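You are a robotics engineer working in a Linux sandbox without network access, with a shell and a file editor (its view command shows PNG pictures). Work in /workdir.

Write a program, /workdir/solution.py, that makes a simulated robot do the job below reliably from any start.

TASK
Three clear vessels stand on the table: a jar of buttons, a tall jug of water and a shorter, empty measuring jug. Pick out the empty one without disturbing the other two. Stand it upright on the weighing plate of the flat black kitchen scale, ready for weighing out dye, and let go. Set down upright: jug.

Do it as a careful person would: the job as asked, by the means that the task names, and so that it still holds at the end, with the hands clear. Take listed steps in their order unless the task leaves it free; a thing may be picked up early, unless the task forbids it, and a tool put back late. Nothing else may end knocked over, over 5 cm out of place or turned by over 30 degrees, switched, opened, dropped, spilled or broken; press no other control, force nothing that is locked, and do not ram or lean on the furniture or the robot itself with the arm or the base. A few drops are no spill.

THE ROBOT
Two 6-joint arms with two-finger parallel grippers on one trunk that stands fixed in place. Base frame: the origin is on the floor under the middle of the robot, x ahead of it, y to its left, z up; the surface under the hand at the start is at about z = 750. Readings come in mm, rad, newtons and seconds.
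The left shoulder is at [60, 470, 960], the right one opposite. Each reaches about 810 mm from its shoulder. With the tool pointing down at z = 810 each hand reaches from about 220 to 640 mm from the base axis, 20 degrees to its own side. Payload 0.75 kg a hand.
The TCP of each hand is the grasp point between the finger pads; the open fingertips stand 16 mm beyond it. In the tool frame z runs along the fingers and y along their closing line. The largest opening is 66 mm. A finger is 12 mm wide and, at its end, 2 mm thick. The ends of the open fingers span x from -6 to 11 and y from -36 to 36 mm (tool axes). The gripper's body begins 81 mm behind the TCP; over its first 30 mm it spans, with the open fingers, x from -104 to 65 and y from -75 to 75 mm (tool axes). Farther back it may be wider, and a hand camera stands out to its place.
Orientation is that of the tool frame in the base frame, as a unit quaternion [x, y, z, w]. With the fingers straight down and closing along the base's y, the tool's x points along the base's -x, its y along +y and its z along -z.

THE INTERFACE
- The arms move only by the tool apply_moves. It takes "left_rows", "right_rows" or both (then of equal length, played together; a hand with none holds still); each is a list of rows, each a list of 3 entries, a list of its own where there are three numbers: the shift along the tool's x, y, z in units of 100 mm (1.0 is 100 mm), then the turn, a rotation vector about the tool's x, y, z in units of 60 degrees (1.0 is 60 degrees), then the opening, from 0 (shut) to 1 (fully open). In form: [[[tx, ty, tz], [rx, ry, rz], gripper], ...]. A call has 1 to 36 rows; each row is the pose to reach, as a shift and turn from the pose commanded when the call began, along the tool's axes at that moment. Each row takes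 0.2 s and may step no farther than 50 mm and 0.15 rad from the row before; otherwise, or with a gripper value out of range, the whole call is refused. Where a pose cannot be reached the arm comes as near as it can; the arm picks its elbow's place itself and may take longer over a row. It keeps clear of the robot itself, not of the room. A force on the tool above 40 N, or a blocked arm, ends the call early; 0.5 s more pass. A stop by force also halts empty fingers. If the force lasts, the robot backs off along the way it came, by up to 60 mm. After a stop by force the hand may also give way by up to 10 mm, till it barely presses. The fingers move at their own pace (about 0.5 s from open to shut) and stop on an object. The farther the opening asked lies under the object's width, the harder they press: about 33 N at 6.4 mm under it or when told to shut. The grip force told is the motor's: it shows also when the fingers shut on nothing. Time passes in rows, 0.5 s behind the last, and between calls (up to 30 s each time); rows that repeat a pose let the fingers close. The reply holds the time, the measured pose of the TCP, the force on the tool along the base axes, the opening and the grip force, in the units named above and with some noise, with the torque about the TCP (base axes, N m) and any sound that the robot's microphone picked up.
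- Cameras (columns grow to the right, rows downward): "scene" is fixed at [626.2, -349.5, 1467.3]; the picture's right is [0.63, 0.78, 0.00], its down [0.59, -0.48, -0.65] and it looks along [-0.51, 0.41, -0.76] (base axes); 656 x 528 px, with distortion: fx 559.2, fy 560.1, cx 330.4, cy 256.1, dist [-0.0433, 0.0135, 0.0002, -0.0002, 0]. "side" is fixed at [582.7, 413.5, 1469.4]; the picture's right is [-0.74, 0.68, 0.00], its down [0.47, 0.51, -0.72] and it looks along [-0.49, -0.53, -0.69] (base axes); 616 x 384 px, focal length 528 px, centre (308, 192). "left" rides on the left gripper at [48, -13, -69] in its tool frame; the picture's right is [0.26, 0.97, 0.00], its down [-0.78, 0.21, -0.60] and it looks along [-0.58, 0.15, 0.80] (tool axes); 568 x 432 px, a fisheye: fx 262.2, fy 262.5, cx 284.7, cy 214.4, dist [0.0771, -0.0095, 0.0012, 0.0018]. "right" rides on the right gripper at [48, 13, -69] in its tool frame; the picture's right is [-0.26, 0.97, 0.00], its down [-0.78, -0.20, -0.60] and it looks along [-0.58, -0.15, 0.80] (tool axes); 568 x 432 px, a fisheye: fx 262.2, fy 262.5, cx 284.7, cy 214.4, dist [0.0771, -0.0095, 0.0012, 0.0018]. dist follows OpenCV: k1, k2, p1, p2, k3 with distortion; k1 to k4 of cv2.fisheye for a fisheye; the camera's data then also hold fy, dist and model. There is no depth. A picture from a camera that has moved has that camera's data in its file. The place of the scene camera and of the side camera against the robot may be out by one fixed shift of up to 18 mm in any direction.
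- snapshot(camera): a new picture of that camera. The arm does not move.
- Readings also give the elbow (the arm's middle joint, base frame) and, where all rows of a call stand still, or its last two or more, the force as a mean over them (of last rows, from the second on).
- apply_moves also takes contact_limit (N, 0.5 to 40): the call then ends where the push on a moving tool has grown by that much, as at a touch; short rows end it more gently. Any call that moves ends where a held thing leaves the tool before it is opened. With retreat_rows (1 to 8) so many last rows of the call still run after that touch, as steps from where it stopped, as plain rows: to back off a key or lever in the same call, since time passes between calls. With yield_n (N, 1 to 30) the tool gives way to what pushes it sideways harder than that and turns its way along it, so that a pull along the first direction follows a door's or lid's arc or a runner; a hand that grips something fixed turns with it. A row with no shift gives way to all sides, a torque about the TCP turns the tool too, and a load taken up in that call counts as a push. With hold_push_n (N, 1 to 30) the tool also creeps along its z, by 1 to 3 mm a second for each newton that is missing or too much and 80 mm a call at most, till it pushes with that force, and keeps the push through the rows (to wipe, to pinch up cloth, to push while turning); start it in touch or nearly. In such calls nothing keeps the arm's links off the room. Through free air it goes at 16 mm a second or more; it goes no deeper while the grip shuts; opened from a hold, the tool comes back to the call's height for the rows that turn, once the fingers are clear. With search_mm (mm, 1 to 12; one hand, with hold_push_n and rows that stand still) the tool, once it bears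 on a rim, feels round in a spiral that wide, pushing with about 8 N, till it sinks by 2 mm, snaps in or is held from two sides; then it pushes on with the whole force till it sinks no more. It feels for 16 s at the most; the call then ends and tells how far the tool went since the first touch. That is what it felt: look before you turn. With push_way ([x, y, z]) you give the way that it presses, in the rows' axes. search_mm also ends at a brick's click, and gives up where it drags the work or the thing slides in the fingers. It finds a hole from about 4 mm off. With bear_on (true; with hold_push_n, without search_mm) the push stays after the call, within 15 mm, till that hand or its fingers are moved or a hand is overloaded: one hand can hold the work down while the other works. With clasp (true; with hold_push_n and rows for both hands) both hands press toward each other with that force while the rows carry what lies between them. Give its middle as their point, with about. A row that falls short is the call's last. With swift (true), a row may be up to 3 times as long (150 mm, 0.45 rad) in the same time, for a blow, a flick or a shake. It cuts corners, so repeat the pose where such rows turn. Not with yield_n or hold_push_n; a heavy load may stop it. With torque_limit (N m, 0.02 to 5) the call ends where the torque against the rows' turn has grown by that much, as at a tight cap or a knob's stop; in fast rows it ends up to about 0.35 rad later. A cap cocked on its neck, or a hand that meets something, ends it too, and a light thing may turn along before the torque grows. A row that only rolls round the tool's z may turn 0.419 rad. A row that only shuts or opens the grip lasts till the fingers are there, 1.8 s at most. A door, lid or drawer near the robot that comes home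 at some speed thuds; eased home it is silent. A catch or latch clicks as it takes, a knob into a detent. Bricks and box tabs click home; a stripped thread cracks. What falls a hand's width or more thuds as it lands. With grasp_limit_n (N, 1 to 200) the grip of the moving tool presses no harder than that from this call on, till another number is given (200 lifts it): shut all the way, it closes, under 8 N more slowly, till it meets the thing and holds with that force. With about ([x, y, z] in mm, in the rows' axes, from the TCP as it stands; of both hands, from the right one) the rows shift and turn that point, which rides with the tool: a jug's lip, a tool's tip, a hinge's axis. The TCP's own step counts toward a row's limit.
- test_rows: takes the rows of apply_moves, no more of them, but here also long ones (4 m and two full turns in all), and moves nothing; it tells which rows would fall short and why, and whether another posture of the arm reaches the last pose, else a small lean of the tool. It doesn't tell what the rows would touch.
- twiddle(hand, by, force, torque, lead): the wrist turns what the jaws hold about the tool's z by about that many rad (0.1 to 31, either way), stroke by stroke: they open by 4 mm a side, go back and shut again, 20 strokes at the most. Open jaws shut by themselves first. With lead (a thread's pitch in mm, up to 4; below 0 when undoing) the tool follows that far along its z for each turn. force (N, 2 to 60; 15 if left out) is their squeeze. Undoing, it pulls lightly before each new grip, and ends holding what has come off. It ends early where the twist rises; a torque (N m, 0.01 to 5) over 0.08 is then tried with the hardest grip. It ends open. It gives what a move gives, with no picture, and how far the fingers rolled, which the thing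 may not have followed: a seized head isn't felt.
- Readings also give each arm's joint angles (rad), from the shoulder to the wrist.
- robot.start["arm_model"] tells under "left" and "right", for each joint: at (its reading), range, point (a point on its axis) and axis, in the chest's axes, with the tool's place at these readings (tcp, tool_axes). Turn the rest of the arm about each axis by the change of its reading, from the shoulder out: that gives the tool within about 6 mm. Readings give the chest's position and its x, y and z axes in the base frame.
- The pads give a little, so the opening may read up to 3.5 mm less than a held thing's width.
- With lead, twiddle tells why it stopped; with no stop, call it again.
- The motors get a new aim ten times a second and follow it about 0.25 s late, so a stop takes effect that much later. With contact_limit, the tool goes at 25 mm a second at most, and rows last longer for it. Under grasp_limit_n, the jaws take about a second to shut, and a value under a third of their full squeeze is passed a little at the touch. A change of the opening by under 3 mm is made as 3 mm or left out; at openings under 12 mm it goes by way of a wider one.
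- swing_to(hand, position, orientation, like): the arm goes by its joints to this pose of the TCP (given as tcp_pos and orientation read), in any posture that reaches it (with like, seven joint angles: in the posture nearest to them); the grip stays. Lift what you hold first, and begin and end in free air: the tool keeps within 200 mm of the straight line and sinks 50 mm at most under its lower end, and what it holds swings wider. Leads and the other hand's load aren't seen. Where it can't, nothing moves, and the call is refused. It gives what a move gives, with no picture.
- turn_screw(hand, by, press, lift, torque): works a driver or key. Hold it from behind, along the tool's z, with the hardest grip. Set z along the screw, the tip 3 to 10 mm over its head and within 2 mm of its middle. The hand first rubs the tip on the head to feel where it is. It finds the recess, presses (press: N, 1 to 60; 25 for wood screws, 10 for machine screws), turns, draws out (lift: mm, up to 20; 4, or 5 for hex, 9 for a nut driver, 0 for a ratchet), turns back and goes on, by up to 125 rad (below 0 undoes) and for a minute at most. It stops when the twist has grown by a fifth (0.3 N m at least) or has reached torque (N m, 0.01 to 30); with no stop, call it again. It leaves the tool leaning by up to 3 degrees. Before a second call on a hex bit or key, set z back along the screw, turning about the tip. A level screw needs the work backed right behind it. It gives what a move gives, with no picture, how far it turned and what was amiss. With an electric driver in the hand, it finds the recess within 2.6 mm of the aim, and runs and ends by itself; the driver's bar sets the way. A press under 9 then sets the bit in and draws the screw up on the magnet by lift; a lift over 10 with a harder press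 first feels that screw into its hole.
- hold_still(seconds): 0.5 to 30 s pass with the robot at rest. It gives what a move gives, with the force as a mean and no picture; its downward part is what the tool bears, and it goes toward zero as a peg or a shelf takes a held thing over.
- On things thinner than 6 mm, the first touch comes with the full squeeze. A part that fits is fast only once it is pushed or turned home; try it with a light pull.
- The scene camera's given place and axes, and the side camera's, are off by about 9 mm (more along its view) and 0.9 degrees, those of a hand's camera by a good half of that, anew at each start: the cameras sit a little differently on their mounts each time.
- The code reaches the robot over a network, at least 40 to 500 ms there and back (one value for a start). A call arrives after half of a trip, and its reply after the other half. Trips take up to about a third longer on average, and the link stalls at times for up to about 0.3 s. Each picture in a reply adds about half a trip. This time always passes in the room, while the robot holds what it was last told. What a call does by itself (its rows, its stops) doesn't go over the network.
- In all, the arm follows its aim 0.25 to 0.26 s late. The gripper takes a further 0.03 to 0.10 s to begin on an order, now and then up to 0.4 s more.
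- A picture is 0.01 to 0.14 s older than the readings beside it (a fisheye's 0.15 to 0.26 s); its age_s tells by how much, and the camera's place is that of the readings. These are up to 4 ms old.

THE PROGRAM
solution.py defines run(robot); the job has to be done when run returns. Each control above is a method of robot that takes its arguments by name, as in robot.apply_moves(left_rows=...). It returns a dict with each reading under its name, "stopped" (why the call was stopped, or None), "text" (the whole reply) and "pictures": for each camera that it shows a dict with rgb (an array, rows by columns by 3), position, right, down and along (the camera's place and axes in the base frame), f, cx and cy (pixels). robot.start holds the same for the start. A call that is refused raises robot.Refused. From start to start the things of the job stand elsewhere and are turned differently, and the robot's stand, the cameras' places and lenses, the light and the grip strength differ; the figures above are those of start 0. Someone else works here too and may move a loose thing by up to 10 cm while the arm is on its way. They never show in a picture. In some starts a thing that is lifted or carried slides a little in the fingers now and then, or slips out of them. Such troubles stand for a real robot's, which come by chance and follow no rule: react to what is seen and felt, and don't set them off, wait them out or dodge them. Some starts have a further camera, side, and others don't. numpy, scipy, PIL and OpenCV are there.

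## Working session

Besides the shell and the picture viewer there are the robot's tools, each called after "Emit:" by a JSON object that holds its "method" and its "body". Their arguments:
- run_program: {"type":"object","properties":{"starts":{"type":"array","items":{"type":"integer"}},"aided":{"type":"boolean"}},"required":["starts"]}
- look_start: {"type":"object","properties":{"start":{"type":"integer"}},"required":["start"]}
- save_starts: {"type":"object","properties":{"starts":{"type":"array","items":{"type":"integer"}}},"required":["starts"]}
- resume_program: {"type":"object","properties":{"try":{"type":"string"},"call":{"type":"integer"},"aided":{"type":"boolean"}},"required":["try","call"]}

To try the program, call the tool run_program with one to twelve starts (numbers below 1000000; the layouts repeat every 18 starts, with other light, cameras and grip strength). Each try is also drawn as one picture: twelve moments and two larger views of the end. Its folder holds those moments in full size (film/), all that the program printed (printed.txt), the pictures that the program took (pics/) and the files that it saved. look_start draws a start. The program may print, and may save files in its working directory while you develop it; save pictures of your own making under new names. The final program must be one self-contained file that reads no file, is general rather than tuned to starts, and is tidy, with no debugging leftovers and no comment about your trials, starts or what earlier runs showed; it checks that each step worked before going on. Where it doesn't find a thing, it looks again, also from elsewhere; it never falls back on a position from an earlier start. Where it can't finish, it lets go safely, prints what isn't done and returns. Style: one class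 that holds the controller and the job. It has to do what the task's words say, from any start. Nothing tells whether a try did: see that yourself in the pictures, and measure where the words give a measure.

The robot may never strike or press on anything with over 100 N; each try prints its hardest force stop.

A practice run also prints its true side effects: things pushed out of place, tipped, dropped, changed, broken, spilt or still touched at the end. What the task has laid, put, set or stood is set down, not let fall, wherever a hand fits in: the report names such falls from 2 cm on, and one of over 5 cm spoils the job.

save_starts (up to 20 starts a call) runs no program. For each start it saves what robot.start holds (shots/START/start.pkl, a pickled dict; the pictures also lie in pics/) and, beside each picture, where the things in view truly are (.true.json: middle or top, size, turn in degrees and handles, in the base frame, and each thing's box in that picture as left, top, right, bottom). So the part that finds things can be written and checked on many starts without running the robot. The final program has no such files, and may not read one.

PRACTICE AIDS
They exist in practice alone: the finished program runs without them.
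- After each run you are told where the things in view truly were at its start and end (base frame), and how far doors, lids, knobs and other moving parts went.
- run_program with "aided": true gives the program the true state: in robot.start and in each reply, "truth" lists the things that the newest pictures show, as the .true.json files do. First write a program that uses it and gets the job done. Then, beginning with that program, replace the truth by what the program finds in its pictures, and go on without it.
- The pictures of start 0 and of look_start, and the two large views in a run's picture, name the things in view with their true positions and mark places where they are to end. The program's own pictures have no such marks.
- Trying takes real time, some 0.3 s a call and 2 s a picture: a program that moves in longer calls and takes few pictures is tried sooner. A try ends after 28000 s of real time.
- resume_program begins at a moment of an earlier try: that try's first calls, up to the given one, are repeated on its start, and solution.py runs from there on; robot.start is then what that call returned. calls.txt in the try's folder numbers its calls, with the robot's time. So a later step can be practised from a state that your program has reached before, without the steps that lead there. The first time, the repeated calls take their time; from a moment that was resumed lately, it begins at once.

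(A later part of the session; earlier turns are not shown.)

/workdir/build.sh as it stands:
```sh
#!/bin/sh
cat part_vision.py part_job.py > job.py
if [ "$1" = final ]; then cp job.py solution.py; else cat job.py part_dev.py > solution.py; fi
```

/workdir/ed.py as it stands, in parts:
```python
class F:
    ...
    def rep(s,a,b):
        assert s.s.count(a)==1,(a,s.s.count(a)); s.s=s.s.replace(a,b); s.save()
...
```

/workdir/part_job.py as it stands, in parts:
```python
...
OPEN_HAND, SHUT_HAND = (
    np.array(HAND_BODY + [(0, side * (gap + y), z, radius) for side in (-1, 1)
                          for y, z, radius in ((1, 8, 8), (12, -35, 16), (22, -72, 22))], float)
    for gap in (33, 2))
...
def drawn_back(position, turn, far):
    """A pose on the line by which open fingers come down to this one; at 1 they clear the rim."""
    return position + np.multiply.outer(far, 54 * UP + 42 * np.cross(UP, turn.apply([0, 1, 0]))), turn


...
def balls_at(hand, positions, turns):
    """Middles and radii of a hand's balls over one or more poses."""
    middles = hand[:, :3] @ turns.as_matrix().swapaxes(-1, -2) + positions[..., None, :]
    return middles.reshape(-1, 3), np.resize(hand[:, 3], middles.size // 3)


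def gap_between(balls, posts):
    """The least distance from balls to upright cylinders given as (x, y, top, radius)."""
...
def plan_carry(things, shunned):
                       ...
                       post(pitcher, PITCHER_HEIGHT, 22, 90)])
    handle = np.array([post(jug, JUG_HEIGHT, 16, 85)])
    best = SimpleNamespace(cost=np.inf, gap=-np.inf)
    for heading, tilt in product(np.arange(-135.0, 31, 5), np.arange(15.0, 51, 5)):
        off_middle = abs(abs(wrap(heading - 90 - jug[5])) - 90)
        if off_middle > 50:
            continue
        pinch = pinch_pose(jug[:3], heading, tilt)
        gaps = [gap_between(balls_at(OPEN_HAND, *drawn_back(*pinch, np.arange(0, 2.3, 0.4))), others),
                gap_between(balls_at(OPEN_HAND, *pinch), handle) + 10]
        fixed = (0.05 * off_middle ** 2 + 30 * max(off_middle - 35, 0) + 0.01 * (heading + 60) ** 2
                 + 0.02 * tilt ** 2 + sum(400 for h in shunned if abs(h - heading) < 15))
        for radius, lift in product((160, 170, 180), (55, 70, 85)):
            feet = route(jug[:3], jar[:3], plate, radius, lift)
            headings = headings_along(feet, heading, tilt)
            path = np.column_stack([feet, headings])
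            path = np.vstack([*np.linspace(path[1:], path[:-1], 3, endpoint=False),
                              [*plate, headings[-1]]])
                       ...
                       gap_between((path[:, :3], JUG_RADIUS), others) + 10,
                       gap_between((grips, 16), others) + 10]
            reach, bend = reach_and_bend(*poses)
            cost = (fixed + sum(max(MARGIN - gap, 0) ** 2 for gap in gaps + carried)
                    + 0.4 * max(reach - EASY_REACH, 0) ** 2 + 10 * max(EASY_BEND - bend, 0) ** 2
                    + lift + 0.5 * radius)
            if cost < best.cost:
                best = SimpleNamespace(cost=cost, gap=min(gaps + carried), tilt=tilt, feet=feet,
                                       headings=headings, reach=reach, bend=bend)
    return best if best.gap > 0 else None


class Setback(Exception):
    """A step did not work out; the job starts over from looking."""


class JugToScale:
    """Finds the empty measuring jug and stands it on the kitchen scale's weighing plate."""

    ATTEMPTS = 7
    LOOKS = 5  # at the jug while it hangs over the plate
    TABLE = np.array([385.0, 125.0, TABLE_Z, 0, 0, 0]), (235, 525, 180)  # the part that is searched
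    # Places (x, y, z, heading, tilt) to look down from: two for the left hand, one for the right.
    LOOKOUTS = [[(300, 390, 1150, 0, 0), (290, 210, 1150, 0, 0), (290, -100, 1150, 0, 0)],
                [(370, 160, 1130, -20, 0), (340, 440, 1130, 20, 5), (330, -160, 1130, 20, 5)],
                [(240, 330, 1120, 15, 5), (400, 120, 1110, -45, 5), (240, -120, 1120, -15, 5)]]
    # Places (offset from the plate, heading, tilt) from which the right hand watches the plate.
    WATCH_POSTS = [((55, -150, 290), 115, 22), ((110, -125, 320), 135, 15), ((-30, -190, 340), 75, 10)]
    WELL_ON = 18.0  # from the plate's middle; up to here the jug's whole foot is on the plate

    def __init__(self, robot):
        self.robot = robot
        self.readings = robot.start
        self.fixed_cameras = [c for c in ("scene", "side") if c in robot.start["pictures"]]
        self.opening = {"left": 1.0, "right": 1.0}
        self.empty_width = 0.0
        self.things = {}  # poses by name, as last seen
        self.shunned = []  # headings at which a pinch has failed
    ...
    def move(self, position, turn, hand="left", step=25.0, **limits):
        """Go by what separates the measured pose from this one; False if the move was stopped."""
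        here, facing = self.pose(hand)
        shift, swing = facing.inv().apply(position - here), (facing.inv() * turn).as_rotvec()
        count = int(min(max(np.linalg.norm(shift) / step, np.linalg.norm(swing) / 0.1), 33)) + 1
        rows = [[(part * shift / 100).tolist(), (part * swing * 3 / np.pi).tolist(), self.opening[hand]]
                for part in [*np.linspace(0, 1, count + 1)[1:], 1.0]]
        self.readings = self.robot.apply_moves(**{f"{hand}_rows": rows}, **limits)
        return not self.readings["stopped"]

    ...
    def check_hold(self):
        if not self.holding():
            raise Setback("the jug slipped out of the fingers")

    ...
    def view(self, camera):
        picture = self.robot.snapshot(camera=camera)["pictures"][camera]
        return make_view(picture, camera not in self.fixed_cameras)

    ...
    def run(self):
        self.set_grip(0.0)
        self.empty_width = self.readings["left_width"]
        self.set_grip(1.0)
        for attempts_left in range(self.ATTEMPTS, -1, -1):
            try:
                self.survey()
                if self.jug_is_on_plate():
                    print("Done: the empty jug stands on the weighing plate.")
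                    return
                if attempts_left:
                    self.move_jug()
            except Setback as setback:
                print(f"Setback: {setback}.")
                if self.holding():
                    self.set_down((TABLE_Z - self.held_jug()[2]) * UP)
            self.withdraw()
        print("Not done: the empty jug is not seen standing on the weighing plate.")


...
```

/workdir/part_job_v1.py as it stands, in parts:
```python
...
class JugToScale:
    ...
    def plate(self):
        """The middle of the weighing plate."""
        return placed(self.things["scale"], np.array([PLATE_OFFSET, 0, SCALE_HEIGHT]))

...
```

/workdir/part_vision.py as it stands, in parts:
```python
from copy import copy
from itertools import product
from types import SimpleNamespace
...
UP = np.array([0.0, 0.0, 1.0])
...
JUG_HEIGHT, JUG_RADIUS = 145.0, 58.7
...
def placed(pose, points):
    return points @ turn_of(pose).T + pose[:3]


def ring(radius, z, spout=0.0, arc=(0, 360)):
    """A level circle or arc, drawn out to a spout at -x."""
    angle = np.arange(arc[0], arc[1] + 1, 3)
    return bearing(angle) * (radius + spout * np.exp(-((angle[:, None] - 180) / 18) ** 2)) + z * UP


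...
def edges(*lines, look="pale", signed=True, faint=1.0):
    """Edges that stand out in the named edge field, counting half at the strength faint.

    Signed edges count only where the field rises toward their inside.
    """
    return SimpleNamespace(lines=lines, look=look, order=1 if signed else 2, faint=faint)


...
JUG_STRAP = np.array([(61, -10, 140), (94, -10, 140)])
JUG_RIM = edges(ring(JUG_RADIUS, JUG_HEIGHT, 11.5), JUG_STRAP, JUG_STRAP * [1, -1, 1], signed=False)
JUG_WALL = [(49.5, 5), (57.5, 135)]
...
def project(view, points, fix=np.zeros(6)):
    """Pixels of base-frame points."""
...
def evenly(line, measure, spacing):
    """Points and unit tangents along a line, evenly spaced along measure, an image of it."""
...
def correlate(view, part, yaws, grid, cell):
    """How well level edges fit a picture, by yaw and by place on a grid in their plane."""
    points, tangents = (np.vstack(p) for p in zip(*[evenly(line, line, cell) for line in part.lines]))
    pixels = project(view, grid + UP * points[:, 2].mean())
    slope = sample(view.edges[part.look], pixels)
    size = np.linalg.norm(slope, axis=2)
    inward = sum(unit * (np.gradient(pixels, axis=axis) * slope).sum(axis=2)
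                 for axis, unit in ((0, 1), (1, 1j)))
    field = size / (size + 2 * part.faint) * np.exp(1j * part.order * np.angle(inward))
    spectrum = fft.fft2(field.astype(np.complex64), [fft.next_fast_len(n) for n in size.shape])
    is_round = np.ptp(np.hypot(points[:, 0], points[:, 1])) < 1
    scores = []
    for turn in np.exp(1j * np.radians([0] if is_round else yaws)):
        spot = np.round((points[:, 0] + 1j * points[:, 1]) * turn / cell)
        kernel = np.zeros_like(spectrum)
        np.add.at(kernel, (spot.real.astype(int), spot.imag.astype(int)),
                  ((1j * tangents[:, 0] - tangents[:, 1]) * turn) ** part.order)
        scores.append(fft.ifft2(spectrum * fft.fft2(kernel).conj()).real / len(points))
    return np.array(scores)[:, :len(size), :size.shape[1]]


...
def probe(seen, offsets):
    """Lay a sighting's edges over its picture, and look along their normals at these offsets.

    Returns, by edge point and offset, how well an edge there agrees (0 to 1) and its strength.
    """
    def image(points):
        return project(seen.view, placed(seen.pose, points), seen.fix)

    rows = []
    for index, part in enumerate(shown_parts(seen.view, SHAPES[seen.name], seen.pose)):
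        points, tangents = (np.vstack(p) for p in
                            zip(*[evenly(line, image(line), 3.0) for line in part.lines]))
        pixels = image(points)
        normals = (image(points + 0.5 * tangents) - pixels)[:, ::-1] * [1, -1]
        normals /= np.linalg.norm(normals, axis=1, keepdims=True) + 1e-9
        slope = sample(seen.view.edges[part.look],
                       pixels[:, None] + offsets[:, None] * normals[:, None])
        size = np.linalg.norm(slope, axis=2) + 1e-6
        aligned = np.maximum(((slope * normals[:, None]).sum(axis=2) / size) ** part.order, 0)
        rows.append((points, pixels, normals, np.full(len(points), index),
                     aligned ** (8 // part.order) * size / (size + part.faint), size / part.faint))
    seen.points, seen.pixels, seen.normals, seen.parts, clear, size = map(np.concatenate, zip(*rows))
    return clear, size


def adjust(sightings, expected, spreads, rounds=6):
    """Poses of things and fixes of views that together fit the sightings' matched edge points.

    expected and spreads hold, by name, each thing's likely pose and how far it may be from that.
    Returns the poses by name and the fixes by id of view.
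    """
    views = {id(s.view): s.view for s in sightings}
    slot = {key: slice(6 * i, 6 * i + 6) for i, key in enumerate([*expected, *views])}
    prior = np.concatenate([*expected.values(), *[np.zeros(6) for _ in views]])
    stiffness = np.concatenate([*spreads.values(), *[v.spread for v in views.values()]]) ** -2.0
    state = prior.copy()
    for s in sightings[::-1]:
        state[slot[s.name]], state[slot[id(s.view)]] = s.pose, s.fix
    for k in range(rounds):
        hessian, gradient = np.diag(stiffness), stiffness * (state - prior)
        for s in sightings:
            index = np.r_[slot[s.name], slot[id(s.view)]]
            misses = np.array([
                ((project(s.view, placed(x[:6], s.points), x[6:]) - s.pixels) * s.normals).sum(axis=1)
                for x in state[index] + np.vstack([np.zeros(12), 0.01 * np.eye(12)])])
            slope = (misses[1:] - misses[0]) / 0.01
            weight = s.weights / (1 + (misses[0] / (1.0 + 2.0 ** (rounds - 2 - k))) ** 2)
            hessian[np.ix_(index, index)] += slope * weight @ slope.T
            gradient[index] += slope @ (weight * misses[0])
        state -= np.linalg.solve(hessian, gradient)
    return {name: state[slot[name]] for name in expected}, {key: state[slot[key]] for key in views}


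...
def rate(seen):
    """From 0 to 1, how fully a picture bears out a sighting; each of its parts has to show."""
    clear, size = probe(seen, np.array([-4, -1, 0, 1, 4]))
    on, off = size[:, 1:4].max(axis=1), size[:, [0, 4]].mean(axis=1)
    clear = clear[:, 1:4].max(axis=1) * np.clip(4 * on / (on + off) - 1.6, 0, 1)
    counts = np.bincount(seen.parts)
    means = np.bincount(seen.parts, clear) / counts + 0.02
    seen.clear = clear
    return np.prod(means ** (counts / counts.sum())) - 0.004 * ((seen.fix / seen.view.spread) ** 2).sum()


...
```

```bash
cd /workdir && cat part_dev.py lg.sh; ls runs/011_start75; ./lg.sh 011_start75 "." 200 | head -80
```

```text
# ======== development logging only ========
import pickle, builtins, sys, time as _time
np.set_printoptions(suppress=True, linewidth=220, precision=1)
LOG, PICS, TRUTH, SHORT = [], [], {}, []
def print(*a):
    LOG.append('## ' + ' '.join(str(x) for x in a)); SHORT.append(LOG[-1][3:60])
def _stage():
    f = sys._getframe(2); names = []
    while f:
        if f.f_code.co_name not in ('run', 'move_jug', '_w', 'view', 'move', '<listcomp>') and isinstance(f.f_locals.get('self'), JugToScale): names.append(f.f_code.co_name)
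        f = f.f_back
    return '.'.join(names[::-1])
def _jug():
    t = TRUTH.get('dye jug')
    if not t: return ''
    return f"JUG {np.array(t['centre']) - 14.5 * bearing(t['yaw']) - 72 * UP} y{t['yaw']:.0f} t{t['tilt']}"
class _Spy:
    def __init__(s, r): s.r = r; s.start = r.start; s.last = r.start; s.up(r.start)
    def up(s, o):
        for t in o.get('truth', []): TRUTH[t['name']] = t
    def __getattr__(s, n): return getattr(s.r, n)
    def snapshot(s, camera):
        o = s.r.snapshot(camera=camera); s.up(o); PICS.append((camera, o, s.last, _stage())); LOG.append(f'   pic {len(PICS)-1} {camera} {_jug()}'); return o
    def apply_moves(s, **k):
        h = 'left' if 'left_rows' in k else 'right'; rows = k[h + '_rows']
        p0 = np.array(s.last[h + '_tcp_pos']); R0 = Rotation.from_quat(s.last[h + '_orientation'])
        want = p0 + R0.apply(np.array(rows[-1][0]) * 100); Rw = R0 * Rotation.from_rotvec(np.array(rows[-1][1]) * np.pi / 3)
        o = s.r.apply_moves(**k); s.up(o); s.last = o
        extra = [l for l in o['text'].split('\n') if not l.startswith(('left_', 'right_', 'time', 'chest', 'left joints', 'right joints'))]
        er = (Rotation.from_quat(o[h + '_orientation']) * Rw.inv()).as_rotvec(degrees=True)
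        LOG.append(f"{o['time']:.1f} {h[0]} {_stage()} n{len(rows)} {want.round()} e{np.array(o[h+'_tcp_pos'])-want} r{er} F{np.round(o[h+'_wrist_force'])} w{o[h+'_width']} g{o[h+'_grasp_force']} q{np.round(o[h+'_joint angles'],1)[[1,3,4,5,6]]} {_jug()} {o['stopped'] or ' '.join(extra)}")
        return o
def _watch(name, show, owner=None):
    f = getattr(owner, name) if owner else globals()[name]
    def _w(*a, **k):
        t = _time.process_time(); r = f(*a, **k); LOG.append(f'   {name} [{_time.process_time()-t:.1f}s] {show(r, a)}'); return r
    setattr(owner, name, _w) if owner else globals().__setitem__(name, _w)
_watch('find', lambda r, a: a[1] + ' ' + ' | '.join(f'v{[id(v) for v in a[0]].index(id(s.view))} {s.score:.2f} {s.pose[[0,1,5]].round()}' for s in r))
_watch('fit_together', lambda r, a: ' '.join(f'{k} {v}' for k, v in r.items()))
_watch('plan_carry', lambda r, a: r and f'tilt {r.tilt} h {r.headings.round()} gap {r.gap:.0f} reach {r.reach:.0f} bend {r.bend:.0f} lift {r.feet[0,2]-750} rad {apart(r.feet[len(r.feet)//2], a[0]["jar"]):.0f} cost {r.cost:.0f}')
_watch('jug_under_hand', lambda r, a: r, JugToScale)
_watch('held_jug_and_plate', lambda r, a: r and f'off {(r[0]-r[1])[:3]} tip {r[0][3:5]}', JugToScale)
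def run(robot):
    try: JugToScale(_Spy(robot)).run()
    finally:
        LOG.append('TRUE ' + _jug() + ' pan ' + str(TRUTH.get('kitchen scale pan', {}).get('top')))
        pickle.dump(PICS, open('log.pkl', 'wb')); open('log.txt', 'w').write('\n'.join(LOG) + '\n'); builtins.print(' / '.join(SHORT))
#!/bin/sh
# compact log view: lg.sh run pattern
grep -v "^   pic" runs/$1/log.txt | grep -E "${2:-.}" | sed -E 's/ q\[[^]]*\]//; s/ +/ /g; s/\[ /[/g; s/\.([] ])/\1/g' | cut -c1-${3:-190}
calls.txt
film
film.png
log.pkl
log.txt
pics
printed.txt
solution.py
1.7 l set_grip n3 [341 95 984] e[0.1 0.3 -0.2] r[0 0 0] F[4 -5 3] w0.0 g17.0 JUG [253.5 157.8 750 ] y21 t0 
3.9 l set_grip n3 [341 95 984] e[0.2 0.2 -0.2] r[0.1 -0.1 -0 ] F[5 -5 4] w65.7 g0.1 JUG [253.5 157.8 750 ] y21 t0 
7.7 l survey.view_from.reach n15 [300 390 1150] e[3.5 0.7 -4.9] r[-0.5 1.3 -0.1] F[2 -1 -10] w65.7 g0.0 JUG [253.5 157.8 750 ] y21 t0 
10.8 l survey.view_from.reach n9 [290 210 1150] e[-7.1 2.7 7.3] r[-0.2 -1.5 0.2] F[-9 11 -14] w65.7 g0.1 JUG [253.5 157.8 750 ] y21 t0 
14.0 r survey.view_from.reach n10 [290 -100 1150] e[0 -1.4 1.4] r[0.1 -0.5 0.1] F[-12 -19 -17] w65.9 g0.1 JUG [253.5 157.8 750 ] y21 t0 
 find [0.8s] scale v2 0.90 [320 -208 1] | v3 0.79 [321 -198 -0] | v4 0.59 [326 -170 -0] | v1 0.52 [337 -186 -2]
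 find [4.3s] jug v1 0.75 [252 150 22] | v4 0.59 [253 169 21] | v3 0.55 [236 156 25] | v0 0.45 [246 155 25]
 find [2.0s] jug on black 
 find [1.1s] jar v1 0.89 [341 -19 -0] | v2 0.85 [336 4 1] | v3 0.76 [349 -8 -1] | v4 0.68 [357 24 3] | v0 0.45 [335 -19 0]
 find [3.4s] pitcher v0 0.74 [340 364 -2] | v1 0.50 [350 373 -2]
 fit_together [0.1s] scale [319.3 -198.1 749.1 0 0.1 -0.1] jug [251.3 153.3 749.9 0 -0.1 24.1] jar [340.1 -14.2 751.4 -0 0 6 ] pitcher [340.3 368.9 749.3 -0 -0 -0.5]
 plan_carry [0.5s] tilt 50.0 h [20 -2 -24 -46 -65 -68 -72 -77 -82 -88] gap 19 reach 580 bend 12 lift 85.0 rad 160 cost 673
32.6 r watch_scale.reach n22 [392 -348 1057] e[-4 1.7 -0.1] r[0.3 0.2 -0.1] F[-14 -1 -6] w65.9 g0.1 JUG [253.5 157.8 750 ] y21 t0 
35.6 l approach.reach n11 [198 73 994] e[1.8 2.7 -1.5] r[0.5 0.3 -0.2] F[1 18 -3] w65.7 g0.2 JUG [253.5 157.8 750 ] y21 t0 
 jug_under_hand [0.4s] [255 156.5 749.9 0 -0.1 24.1]
38.5 l approach.reach n4 [235 88 948] e[-1.1 -5.6 3.9] r[-0.5 -0.4 0.3] F[-1 -3 6] w65.7 g0.0 JUG [253.5 157.8 750 ] y21 t0 
 jug_under_hand [0.5s] [256.2 153.2 749.9 0 -0.1 24.1]
44.8 l pinch n14 [289 106 875] e[1.6 1.4 0.7] r[-0.3 -0.1 0 ] F[-0 -4 5] w65.7 g0.1 JUG [253.5 157.8 750 ] y21 t0 
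46.6 l pinch.set_grip n3 [291 107 876] e[0.1 0.6 -1.2] r[0.1 0.2 0 ] F[-1 3 5] w10.7 g22.5 JUG [255.6 150.6 753 ] y22 t3 
48.8 l carry.reach n7 [289 106 960] e[1 0.8 -20.2] r[2.5 0.7 0.1] F[-0 1 -11] w10.5 g21.4 JUG [255.6 152.6 821 ] y22 t5 
50.1 l carry.reach n3 [289 106 960] e[-1.6 -0.1 1.8] r[-0.3 0 0 ] F[3 -10 -8] w10.5 g21.2 JUG [253.6 148.6 840 ] y22 t2 
52.6 l carry.reach n5 [340 87 960] e[-1.2 -1.4 3.2] r[-0.3 0.1 0.2] F[-2 7 -1] w0.0 g17.3 JUG [331.6 93.8 751 ] y-7 t1 stopped in row 5 (left hand): the held thing left the tool; the commanded pose is
## Setback: the jug slipped out of the fingers.
54.8 l withdraw.set_grip n3 [339 86 963] e[-0.5 0.1 -0.5] r[0 0.1 0 ] F[-2 3 -1] w65.5 g0.0 JUG [331.6 93.8 751 ] y-7 t1 
56.8 l withdraw.reach n6 [338 86 1023] e[-0.2 0.2 -14.7] r[1.6 0.2 0 ] F[1 -2 -9] w65.5 g0.1 JUG [331.6 93.8 751 ] y-7 t1 
58.0 l withdraw.reach n2 [338 86 1023] e[-0.6 -0.3 0.4] r[-0.1 0.2 -0.1] F[1 -1 -10] w65.5 g0.1 JUG [331.6 93.8 751 ] y-7 t1 
59.8 l withdraw.reach n5 [288 88 1088] e[-1 -0.1 2.4] r[0.1 -0.3 0.1] F[1 -0 -9] w65.5 g0.0 JUG [331.6 93.8 751 ] y-7 t1 
63.4 l survey.view_from.reach n14 [300 390 1150] e[-3.5 7.4 3.7] r[-2.7 -0.6 -0.2] F[-10 2 -12] w65.5 g0.0 JUG [331.6 93.8 751 ] y-7 t1 
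66.4 l survey.view_from.reach n9 [290 210 1150] e[4.2 -0.2 -1.1] r[0.3 -0.1 -0.1] F[-10 10 -13] w65.5 g0.1 JUG [331.6 93.8 751 ] y-7 t1 
 find [0.9s] scale v4 0.94 [324 -170 0] | v2 0.90 [323 -194 0] | v3 0.77 [324 -197 -0] | v1 0.49 [341 -183 -2]
 find [5.0s] jug v1 0.67 [320 99 -7] | v3 0.63 [323 100 -5] | v0 0.60 [320 99 -3] | v4 0.49 [329 122 14]
 find [1.8s] jug on black 
 find [1.0s] jar v4 0.90 [364 24 -4] | v1 0.89 [343 -22 -0] | v3 0.76 [349 -11 -0] | v0 0.65 [313 -48 -1]
 find [3.1s] pitcher v0 0.70 [336 363 -6]
 fit_together [0.1s] scale [319.2 -194 748.7 0 0.1 0.3] jug [326.3 91.8 750.7 -0.2 -0.1 -4.2] jar [338.9 -15.1 750.8 -0 0 -9 ] pitcher [341.4 369 749.6 0.1 -0 -4.6]
 plan_carry [0.4s] tilt 50.0 h [-135 -113 -91 -69 -68 -72 -77 -82 -88] gap 20 reach 580 bend 23 lift 85.0 rad 160 cost 1214
81.6 r watch_scale.reach n2 [392 -344 1057] e[-2.1 -0.8 1.6] r[0.2 0 0 ] F[-12 -3 -6] w65.9 g0.0 JUG [331.6 93.8 751 ] y-7 t1 
87.7 l approach.reach n26 [340 187 995] e[-2.3 0.9 -2.1] r[0.6 0.5 0.6] F[-15 5 -3] w65.5 g0.1 JUG [331.6 93.8 751 ] y-7 t1 
 jug_under_hand [0.5s] [324 95.7 750.7 -0.2 -0.1 -4.2]
90.5 l approach.reach n4 [313 166 949] e[3.7 0.6 3 ] r[-0.5 -0.5 -0.2] F[2 0 5] w65.5 g0.2 JUG [331.6 93.8 751 ] y-7 t1 
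 jug_under_hand [0.5s] [326.1 95.6 750.7 -0.2 -0.1 -4.2]
97.0 l pinch n14 [274 126 876] e[0.3 -1.5 3.4] r[-0.4 -0.1 -0.2] F[3 -0 5] w65.5 g0.1 JUG [331.6 93.8 751 ] y-7 t1 
98.7 l pinch.set_grip n3 [274 124 879] e[-0.7 -0.1 -1.1] r[0.5 0.4 0.1] F[2 1 6] w5.9 g22.1 JUG [328.5 102.8 752 ] y-3 t1 
100.9 l carry.reach n7 [274 126 960] e[-3.7 2.1 -19.8] r[1.7 1.8 0.1] F[-1 -1 -12] w5.2 g21.7 JUG [324.6 107.3 810 ] y-5 t1 
102.3 l carry.reach n3 [274 126 960] e[-0.3 -0.1 0.3] r[0.1 0.1 0.1] F[0 -1 -11] w5.2 g21.8 JUG [330.6 103.3 833 ] y-5 t2 
104.1 l carry.reach n5 [326 147 960] e[2 -2.4 3.9] r[-0.9 -0.4 -0.8] F[15 -8 -4] w3.8 g21.9 JUG [385.6 134 827 ] y8 t7 
106.3 l carry.reach n7 [384 93 960] e[-2.8 3.9 11.5] r[-0.7 -0.9 0.3] F[-11 9 -0] w3.8 g21.7 JUG [438.6 110.5 835 ] y31 t7 
108.7 l carry.reach n8 [434 22 960] e[2.4 -1.1 0 ] r[0.2 0.4 0.3] F[-11 12 1] w3.4 g21.4 JUG [484.1 52.6 816 ] y52 t9 
110.7 l carry.reach n6 [451 -42 960] e[1.7 1.9 -0.8] r[0.1 -0.2 0.3] F[-15 16 -3] w3.4 g22.1 JUG [500.3 -8.6 816 ] y53 t9 
112.7 l carry.reach n6 [439 -103 960] e[0 -0.5 0 ] r[0 0 0.1] F[-16 21 -3] w3.4 g22.4 JUG [488.5 -75.9 817 ] y49 t10 
114.8 l carry.reach n6 [402 -153 960] e[-0.7 0.1 -1.3] r[0.1 -0.1 0.1] F[-13 21 -2] w3.4 g22.2 JUG [453.6 -130.1 816 ] y44 t10 
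116.8 l carry.reach n6 [346 -185 960] e[1 -1 -1.2] r[0.2 -0.1 -0.1] F[-6 12 -0] w3.4 g21.9 JUG [401.7 -168.1 817 ] y39 t10 
118.8 l carry.reach n6 [280 -211 937] e[0.3 -0.2 4.6] r[-0.3 -0.4 -0.1] F[-2 3 3] w3.4 g22.3 JUG [336.8 -199.9 800 ] y33 t10 
 find [0.2s] scale v0 0.88 [327 -194 0] | v2 0.73 [320 -166 -0] | v1 0.70 [322 -194 -0]
 find [1.3s] jug on black v0 0.54 [334 -176 66] | v1 0.41 [393 -280 51]
 fit_together [0.0s] scale [326.7 -190.9 748.6 0 -0 -0.1] jug [334.3 -199.6 781 -4.1 4.6 65.4]
 held_jug_and_plate [1.6s] off [-10.4 -8.6 14.4] tip [-4.1 4.6]
123.5 l centre.reach n4 [278 -214 966] e[0.1 0.8 -5.2] r[0.3 0.1 -0.1] F[-7 20 -3] w3.4 g22.1 JUG [339.8 -196.9 826 ] y33 t6 
124.7 l centre.reach n2 [278 -214 966] e[0 0.1 -0.7] r[0.2 -0 0 ] F[2 -1 3] w3.4 g21.8 JUG [339.8 -197.9 831 ] y33 t6 
 find [0.2s] scale v0 0.87 [324 -196 0] | v2 0.75 [325 -182 -0] | v1 0.73 [320 -194 -0]
 find [1.3s] jug on black v0 0.52 [348 -195 54] | v2 0.50 [342 -185 32]
 fit_together [0.0s] scale [334 -192.1 748.6 0 -0 -0.1] jug [353.5 -209 835.1 -6.9 -2.3 41.2]
 held_jug_and_plate [1.6s] off [1.5 -16.8 68.6] tip [-6.9 -2.3]
129.1 l centre.reach n4 [282 -213 943] e[-3.9 0.1 3.5] r[-0.7 -0.1 0.1] F[-6 15 -2] w3.4 g21.9 JUG [336.8 -189.9 813 ] y33 t1 
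130.1 l centre.reach n2 [282 -213 943] e[-2.4 0.2 2.4] r[-0.6 -0.2 0.2] F[-5 14 -1] w3.4 g22.4 JUG [338.8 -188.9 812 ] y33 t1 left hand out of reach, approached as far as the arm can: row 1 (row 1: th
 find [0.2s] scale v0 0.87 [325 -197 1] | v2 0.78 [320 -181 0] | v1 0.67 [320 -195 -0]
 find [1.2s] jug on black v2 0.53 [343 -169 34] | v0 0.49 [345 -183 33] | v1 0.43 [332 -172 50]
 fit_together [0.0s] scale [324 -193.6 748.6 0 -0 0 ] jug [341.5 -192.9 812.3 0.1 0.6 33.6]
 held_jug_and_plate [1.4s] off [-0.5 0.7 45.7] tip [0.1 0.6]
134.2 l set_down n3 [280 -213 935] e[0.3 1 -16.9] r[1.5 0.5 -0.3] F[4 -12 -0] w3.4 g21.8 JUG [338.8 -187.9 785 ] y33 t2 
135.6 l set_down n3 [280 -213 911] e[1 0.6 -8.7] r[0.6 0.1 0 ] F[14 -36 -1] w3.4 g21.8 JUG [340.8 -188.9 770 ] y33 t1 
136.8 l set_down n2 [280 -213 898] e[1.3 -0.3 3.7] r[-0 0.1 0.2] F[13 -34 1] w3.4 g22.2 JUG [340.8 -189.9 769 ] y33 t1 
138.0 l set_down n2 [280 -213 898] e[1.4 -0.1 3.9] r[-0.5 -0.2 -0.1] F[14 -34 2] w3.4 g22.1 JUG [340.8 -189.9 769 ] y33 t1 
139.2 l set_down n2 [282 -213 910] e[-1 1.4 -7 ] r[0.6 0.1 0 ] F[-4 12 -8] w3.4 g21.8 JUG [339.8 -188.9 770 ] y33 t1 
141.0 l withdraw.set_grip n3 [281 -212 902] e[0.2 -0.7 0.8] r[-0.3 -0 -0.1] F[-3 8 -7] w65.9 g0.0 JUG [339.8 -187.9 768 ] y33 t0 
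142.8 l withdraw.reach n6 [281 -212 963] e[-1 1.2 15 ] r[-1.8 -0.8 -0.2] F[-3 8 1] w65.9 g0.0 JUG [339.8 -187.9 768 ] y33 t0 left hand out of reach, approached as far as the arm can: row 5 (row 5: the
144.0 l withdraw.reach n3 [281 -212 963] e[-1.5 1.8 4.8] r[-1 -0.3 -0.1] F[-5 12 0] w65.9 g0.0 JUG [339.8 -187.9 768 ] y33 t0 left hand out of reach, approached as far as the arm can: row 2 (row 2: th
145.8 l withdraw.reach n5 [280 -163 1028] e[0.1 -6 -23 ] r[1.5 0.6 0.1] F[13 -33 4] w65.9 g0.1 JUG [339.8 -187.9 768 ] y33 t0 
147.0 l withdraw.reach n2 [280 -163 1028] e[-1.8 3.5 -0.4] r[0.5 0 0 ] F[13 -32 7] w65.9 g0.1 JUG [339.8 -187.9 768 ] y33 t0 
152.6 l survey.view_from.reach n24 [300 390 1150] e[2.3 7.1 -5.1] r[-2.9 0.7 -0.2] F[3 -2 -8] w65.9 g0.0 JUG [339.8 -187.9 768 ] y33 t0 
```

```bash
cd /workdir && ./lg.sh 008_start21 "pinch|carry|Setback" 200 | head -20; ./lg.sh 011_start57 "pinch|carry|Setback" 200 | head -20;  ./lg.sh 010_start39 "pinch|carry|Setback" 200 | head -12; grep "left the tool" runs/011_start75/log.txt | cut -c200-600
```

```text
 plan_carry [0.4s] tilt 50.0 h [10 -12 -34 -56 -65 -68 -72 -77 -82 -88] gap 18 reach 582 lift 85.0 rad 160 cost 692
53.2 l pinch n14 [281 101 874] e[1.2 -0.2 0.9] r[-0.3 -0.3 0.1] F[-1 -2 5] w66.1 g0.0 JUG [253.5 157.8 750 ] y21 t0 
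55.2 l pinch.set_grip n3 [282 100 875] e[0.1 0.4 -0.9] r[0.2 0.1 0.1] F[-2 3 6] w9.1 g32.3 JUG [254.6 149.6 753 ] y22 t3 
58.3 l carry.reach n7 [281 101 960] e[0.3 1.9 -14.8] r[2 0.4 -0.3] F[0 5 -0] w0.0 g24.8 JUG [285.2 102.5 750 ] y-18 t0 stopped in row 7 (left hand): the held thing left the tool; the commanded pose is
59.7 l carry.reach n2 [281 101 960] e[0.4 0.8 -12.2] r[1.6 0.4 -0.4] F[0 -0 -9] w0.0 g25.4 JUG [285.2 102.5 750 ] y-18 t0 
## Setback: the jug slipped out of the fingers.
 plan_carry [0.4s] tilt 50.0 h [-30 -52 -65 -64 -65 -68 -72 -77 -82 -88] gap 20 reach 578 lift 85.0 rad 160 cost 543
108.6 l pinch n13 [272 37 876] e[1.7 -3.1 1.5] r[-0.1 0.1 -0.1] F[-4 11 5] w66.1 g0.0 JUG [285.2 102.5 750 ] y-18 t0 
110.6 l pinch.set_grip n3 [274 34 877] e[0.2 -0.6 0 ] r[-0.2 -0.2 0.1] F[-1 10 4] w10.3 g33.0 JUG [283.7 87.7 752 ] y-23 t2 
113.1 l carry.reach n7 [272 37 960] e[0.2 -0.4 -20.9] r[1.9 0.8 -0.1] F[1 -1 -12] w10.3 g33.0 JUG [281.7 93.7 816 ] y-23 t4 
114.8 l carry.reach n3 [272 37 960] e[0.6 -0.6 0.3] r[0.2 0.1 -0.1] F[2 -1 -12] w10.3 g33.2 JUG [282.7 91.7 836 ] y-23 t2 
117.2 l carry.reach n6 [294 101 960] e[-0 -2.5 9.4] r[-0.9 0.1 0.4] F[6 -15 -5] w10.3 g32.9 JUG [322.6 144.1 844 ] y-44 t2 
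119.1 l carry.reach n5 [347 102 960] e[-34.6 3.2 13 ] r[-1.2 -0.5 7.6] F[-6 10 -0] w10.3 g32.9 JUG [348.7 146.1 849 ] y-50 t3 left hand out of reach, approached as far as the arm can: row 2 (row 2: th
120.4 l carry.reach n4 [347 102 960] e[-32.4 3.3 12 ] r[-1.1 -0.6 7.1] F[-9 11 0] w10.3 g33.1 JUG [351.9 146.3 849 ] y-51 t3 left hand out of reach, approached as far as the arm can: row 1 (row 1: the
121.8 l carry.reach n4 [347 102 960] e[-30.2 1.1 11.7] r[-1.4 -0.6 6.4] F[-8 10 -0] w10.3 g33.1 JUG [354.9 144.3 848 ] y-51 t3 left hand out of reach, approached as far as the arm can: row 1 (row 1: t
123.2 l carry.reach n3 [294 101 960] e[24.8 1.8 12.1] r[-1.9 -0.3 -6.2] F[-2 4 1] w10.3 g33.0 JUG [354.9 144.3 848 ] y-51 t3 left hand out of reach, approached as far as the arm can: row 1 (row 1: the
124.6 l carry.reach n3 [294 101 960] e[23.7 1.2 12.2] r[-1.7 -0.5 -5.4] F[-2 4 1] w10.3 g33.2 JUG [353.7 143.1 848 ] y-50 t3 left hand out of reach, approached as far as the arm can: row 1 (row 1: the
126.4 l carry.reach n3 [294 101 960] e[1.6 -1.8 1.4] r[-0.6 -0.2 -0.2] F[3 -4 0] w10.3 g32.7 JUG [324.7 144.3 836 ] y-45 t2 
128.7 l carry.reach n6 [272 37 960] e[-1.4 4.3 -4.3] r[0.4 0.2 0 ] F[-1 14 -1] w10.3 g32.6 JUG [280.7 96.7 831 ] y-23 t2 
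## Setback: the arm could not follow the route.
 plan_carry [0.4s] tilt 50.0 h [20 -2 -24 -46 -64 -67 -72 -76 -82 -87] gap 19 reach 579 bend 12 lift 85.0 rad 160 cost 660
42.9 l pinch n14 [283 108 875] e[2.7 2.9 2.5] r[-0.4 -0 -0 ] F[-1 -2 5] w65.8 g0.0 JUG [253.5 157.8 750 ] y21 t0 
44.6 l pinch.set_grip n3 [285 111 878] e[0 1 -2.1] r[0.3 -0.1 0.2] F[-1 1 5] w10.6 g24.4 JUG [250.1 153.4 751 ] y27 t1 
46.8 l carry.reach n7 [283 108 960] e[-0.6 1.2 -19.1] r[2.5 0.6 -0 ] F[1 1 -10] w10.6 g24.2 JUG [247 154.6 819 ] y26 t4 
48.1 l carry.reach n3 [283 108 960] e[-0.4 -1.2 -0.6] r[0.1 -0.1 0.2] F[1 -1 -10] w10.6 g24.0 JUG [248 149.6 836 ] y26 t1 
50.0 l carry.reach n6 [344 92 960] e[-0.6 -2.9 4.1] r[-0.6 0.5 0.2] F[5 -18 -5] w10.4 g24.3 JUG [326.5 140 840 ] y4 t0 
51.8 l carry.reach n5 [385 84 960] e[0.5 -0.6 0.5] r[-0.5 0.2 -0 ] F[8 -17 -6] w10.4 g24.0 JUG [389.2 136.5 836 ] y-18 t1 
53.5 l carry.reach n5 [419 60 960] e[-2.6 3.5 11.4] r[-0.3 -0.6 -0.4] F[-10 11 -0] w10.4 g24.4 JUG [441.9 110.3 849 ] y-40 t2 
55.3 l carry.reach n5 [444 21 960] e[-0.3 -1.6 1.5] r[-0.6 0.2 0.1] F[-14 11 -1] w10.4 g24.1 JUG [483.1 57.2 839 ] y-57 t2 
57.0 l carry.reach n5 [457 -39 960] e[1.8 0.1 -0.4] r[0.1 -0.2 0.2] F[-15 16 -3] w10.4 g24.3 JUG [501.8 -2.4 839 ] y-60 t2 
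58.9 l carry.reach n6 [445 -99 960] e[1.7 1.2 -1.6] r[0.4 -0 -0.1] F[-18 21 -3] w10.4 g24.2 JUG [490.9 -64.9 838 ] y-65 t2 
60.9 l carry.reach n6 [408 -149 960] e[0.6 1 0.2] r[0.1 0.1 0 ] F[-16 24 -3] w10.4 g24.2 JUG [456 -119.4 840 ] y-70 t2 
62.9 l carry.reach n6 [353 -180 960] e[-1.1 -0.6 0.2] r[0 -0 -0.2] F[-16 28 -4] w10.4 g24.1 JUG [401.2 -157 841 ] y-75 t2 
64.8 l carry.reach n6 [288 -211 937] e[0.1 0.8 -1.9] r[0.5 -0.3 0 ] F[-11 27 -0] w10.4 g23.8 JUG [339.7 -191.7 816 ] y-81 t2 
 plan_carry [0.5s] tilt 50.0 h [20 -2 -24 -46 -65 -68 -72 -77 -82 -88] gap 19 reach 578 bend 12 lift 85.0 rad 160 cost 641
40.3 l pinch n14 [291 102 875] e[0.2 0 -0.5] r[-0.2 -0.1 -0.3] F[-1 -3 6] w65.5 g0.1 JUG [253.5 157.8 750 ] y21 t0 
41.9 l pinch.set_grip n3 [291 102 875] e[0.4 -0.2 -0.2] r[-0.1 -0.3 -0.1] F[0 1 6] w10.5 g27.4 JUG [256.6 145.6 753 ] y22 t3 
43.9 l carry.reach n7 [291 102 960] e[-1 1.8 -20.2] r[2.4 0.8 -0.2] F[0 2 -11] w10.5 g27.0 JUG [254.6 150.6 821 ] y22 t5 
45.1 l carry.reach n3 [291 102 960] e[-0.4 0.4 -2.8] r[0.2 0.2 0.2] F[-0 0 -12] w10.5 g27.0 JUG [255.7 146.3 836 ] y23 t3 
47.0 l carry.reach n5 [338 89 960] e[0.3 0.6 6.5] r[-0.8 0.1 0.2] F[5 -17 -4] w10.5 g27.1 JUG [322.5 141.7 844 ] y1 t2 
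48.6 l carry.reach n5 [380 81 960] e[1.7 -0.8 -0.3] r[-0.3 0.1 0.6] F[7 -17 -5] w10.1 g26.9 JUG [387.5 133.2 839 ] y-21 t4 
50.2 l carry.reach n5 [414 57 960] e[-3.6 2.2 13 ] r[-0.5 -0.1 -0.6] F[-9 11 0] w10.1 g27.6 JUG [438.6 104.1 854 ] y-44 t4 
51.8 l carry.reach n5 [439 18 960] e[-1 -1.2 0.4] r[-0.5 -0.2 -0.2] F[-13 10 -2] w9.8 g27.1 JUG [482.2 49.8 846 ] y-62 t8 
53.6 l carry.reach n6 [452 -42 960] e[4.2 1.6 -1.5] r[0.5 0.1 0.4] F[-15 14 -2] w9.8 g27.2 JUG [501.6 -9 844 ] y-64 t7 
55.4 l carry.reach n6 [439 -102 960] e[-1.7 0.3 -0.7] r[-0.1 -0 -0.2] F[-17 21 -4] w9.4 g27.0 JUG [484.8 -75.5 845 ] y-69 t7 
57.3 l carry.reach n6 [401 -152 960] e[0.3 -1.2 0.4] r[0.4 -0.4 -0 ] F[-17 27 -4] w9.4 g27.1 JUG [452 -130.1 847 ] y-74 t7 
thing left the tool; the commanded pose is now the measured one
```

View /workdir/runs/011_start75/film.png

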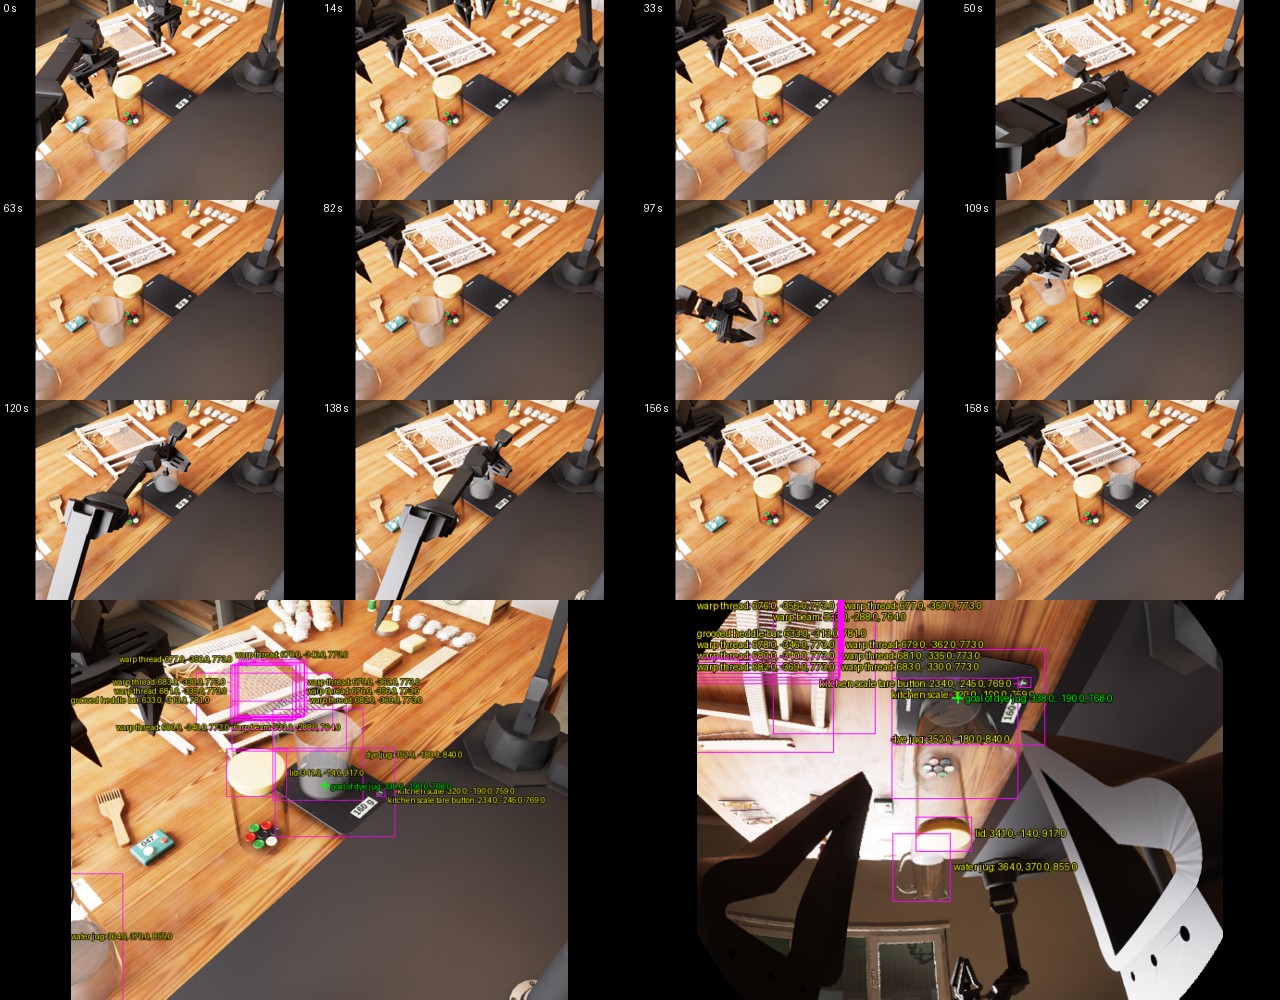

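```bash
cd /workdir && cp part_job.py part_job_v3.py && cp part_vision.py part_vision_v3.py && cat > tidy1.py <<'EOF'
from ed import F
f=F('part_vision.py')
f.rep('from copy import copy\n','''"""Stand the empty measuring jug on the kitchen scale, leaving the jar and the water jug alone.

The things are found by fitting their outlines to the edges in the pictures.  The left hand pinches
the jug's wall and carries it low round the jar; the right hand's camera guides it onto the plate.
"""
from copy import copy
''')
f.rep('    seen.clear = clear\n    return np.prod(means ** (counts / counts.sum())) - 0.004 * ((seen.fix / seen.view.spread) ** 2).sum()\n',
      '    strain = ((seen.fix / seen.view.spread) ** 2).sum()\n    return np.prod(means ** (counts / counts.sum())) - 0.004 * strain\n')
f.rep('JUG_RIM = edges(ring(JUG_RADIUS, JUG_HEIGHT, 11.5), JUG_STRAP, JUG_STRAP * [1, -1, 1], signed=False)',
      'JUG_RIM = edges(ring(JUG_RADIUS, JUG_HEIGHT, 11.5), JUG_STRAP, JUG_STRAP * [1, -1, 1], signed=False)')
f.rep('''    points, tangents = (np.vstack(p) for p in zip(*[evenly(line, line, cell) for line in part.lines]))
''','''    points, tangents = map(np.vstack, zip(*[evenly(line, line, cell) for line in part.lines]))
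''')
f.rep('''        points, tangents = (np.vstack(p) for p in
                            zip(*[evenly(line, image(line), 3.0) for line in part.lines]))
''','''        pieces = [evenly(line, image(line), 3.0) for line in part.lines]
        points, tangents = map(np.vstack, zip(*pieces))
''')
f.rep('''    seen.points, seen.pixels, seen.normals, seen.parts, clear, size = map(np.concatenate, zip(*rows))
    return clear, size
''','''    *laid, clear, size = map(np.concatenate, zip(*rows))
    seen.points, seen.pixels, seen.normals, seen.parts = laid
    return clear, size
''')
f.rep('''            misses = np.array([
                ((project(s.view, placed(x[:6], s.points), x[6:]) - s.pixels) * s.normals).sum(axis=1)
                for x in state[index] + np.vstack([np.zeros(12), 0.01 * np.eye(12)])])
''','''            pixels = np.array([project(s.view, placed(x[:6], s.points), x[6:])
                               for x in state[index] + 0.01 * np.eye(13, 12, -1)])
            misses = ((pixels - s.pixels) * s.normals).sum(axis=2)
''')
f=F('part_job.py')
f.rep('''    return position + np.multiply.outer(far, 54 * UP + 42 * np.cross(UP, turn.apply([0, 1, 0]))), turn
''','''    back = np.cross(UP, turn.apply([0, 1, 0]))
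    return position + np.multiply.outer(far, 54 * UP + 42 * back), turn
''')
f.rep('''        gaps = [gap_between(balls_at(OPEN_HAND, *drawn_back(*pinch, np.arange(0, 2.3, 0.4))), others),
''','''        way_in = drawn_back(*pinch, np.arange(0, 2.3, 0.4))
        gaps = [gap_between(balls_at(OPEN_HAND, *way_in), others),
''')
f.rep('headings=headings, reach=reach, bend=bend)','headings=headings)')
f.rep('''class Setback(Exception):
    """A step did not work out; the job starts over from looking."""


''','')
f.rep('''    """Finds the empty measuring jug and stands it on the kitchen scale's weighing plate."""
''','''    """Finds the empty measuring jug and stands it on the kitchen scale's weighing plate.

    A step that does not work out raises RuntimeError, and the job starts over from looking.
    """
''')
f.rep('''    WATCH_POSTS = [((55, -150, 290), 115, 22), ((110, -125, 320), 135, 15), ((-30, -190, 340), 75, 10)]
''','''    WATCH_POSTS = [((55, -150, 290), 115, 22), ((110, -125, 320), 135, 15),
                   ((-30, -190, 340), 75, 10)]
''')
f.rep('''        rows = [[(part * shift / 100).tolist(), (part * swing * 3 / np.pi).tolist(), self.opening[hand]]
                for part in [*np.linspace(0, 1, count + 1)[1:], 1.0]]
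''','''        rows = [[(part * shift / 100).tolist(), (part * swing * 3 / np.pi).tolist(),
                 self.opening[hand]] for part in [*np.linspace(0, 1, count + 1)[1:], 1.0]]
''')
f.rep('except Setback as setback:','except (RuntimeError, self.robot.Refused) as setback:')
s=open('part_job.py').read().replace('raise Setback(','raise RuntimeError('); open('part_job.py','w').write(s)
f=F('part_dev.py')
f.rep(' reach {r.reach:.0f} bend {r.bend:.0f}',' reach 0 bend 0')
EOF
python tidy1.py && ./build.sh final && awk 'length>100{print FILENAME": "FNR": "length": "$0}' solution.py; python -m pyflakes solution.py 2>&1 | head; python -c "import solution"; cat ed.py
```

```text
solution.py: 576: 101:         """Move, and make up for what the soft joints leave over; False if the pose isn't reached."""
python3.13: No module named pyflakes
class F:
    def __init__(s,n): s.n=n; s.s=open(n).read()
    def rep(s,a,b):
        assert s.s.count(a)==1,(a,s.s.count(a)); s.s=s.s.replace(a,b); s.save()
    def between(s,a,b,new):
        i=s.s.index(a); j=s.s.index(b,i) if b else len(s.s); s.s=s.s[:i]+new+s.s[j:]; s.save()
    def save(s): open(s.n,'w').write(s.s)
```

```bash
cd /workdir && python - <<'EOF'
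from ed import F
f=F('part_job.py')
f.rep('''"""Move, and make up for what the soft joints leave over; False if the pose isn't reached."""''','''"""Move, and make up for what the soft joints leave over; False if it falls short."""''')
EOF
./build.sh final && awk 'length>100{print FILENAME": "FNR": "length": "$0}' solution.py; python -c "import solution"; grep -n "truth\|pickle\|open(" solution.py
```

```text
(no output)
```

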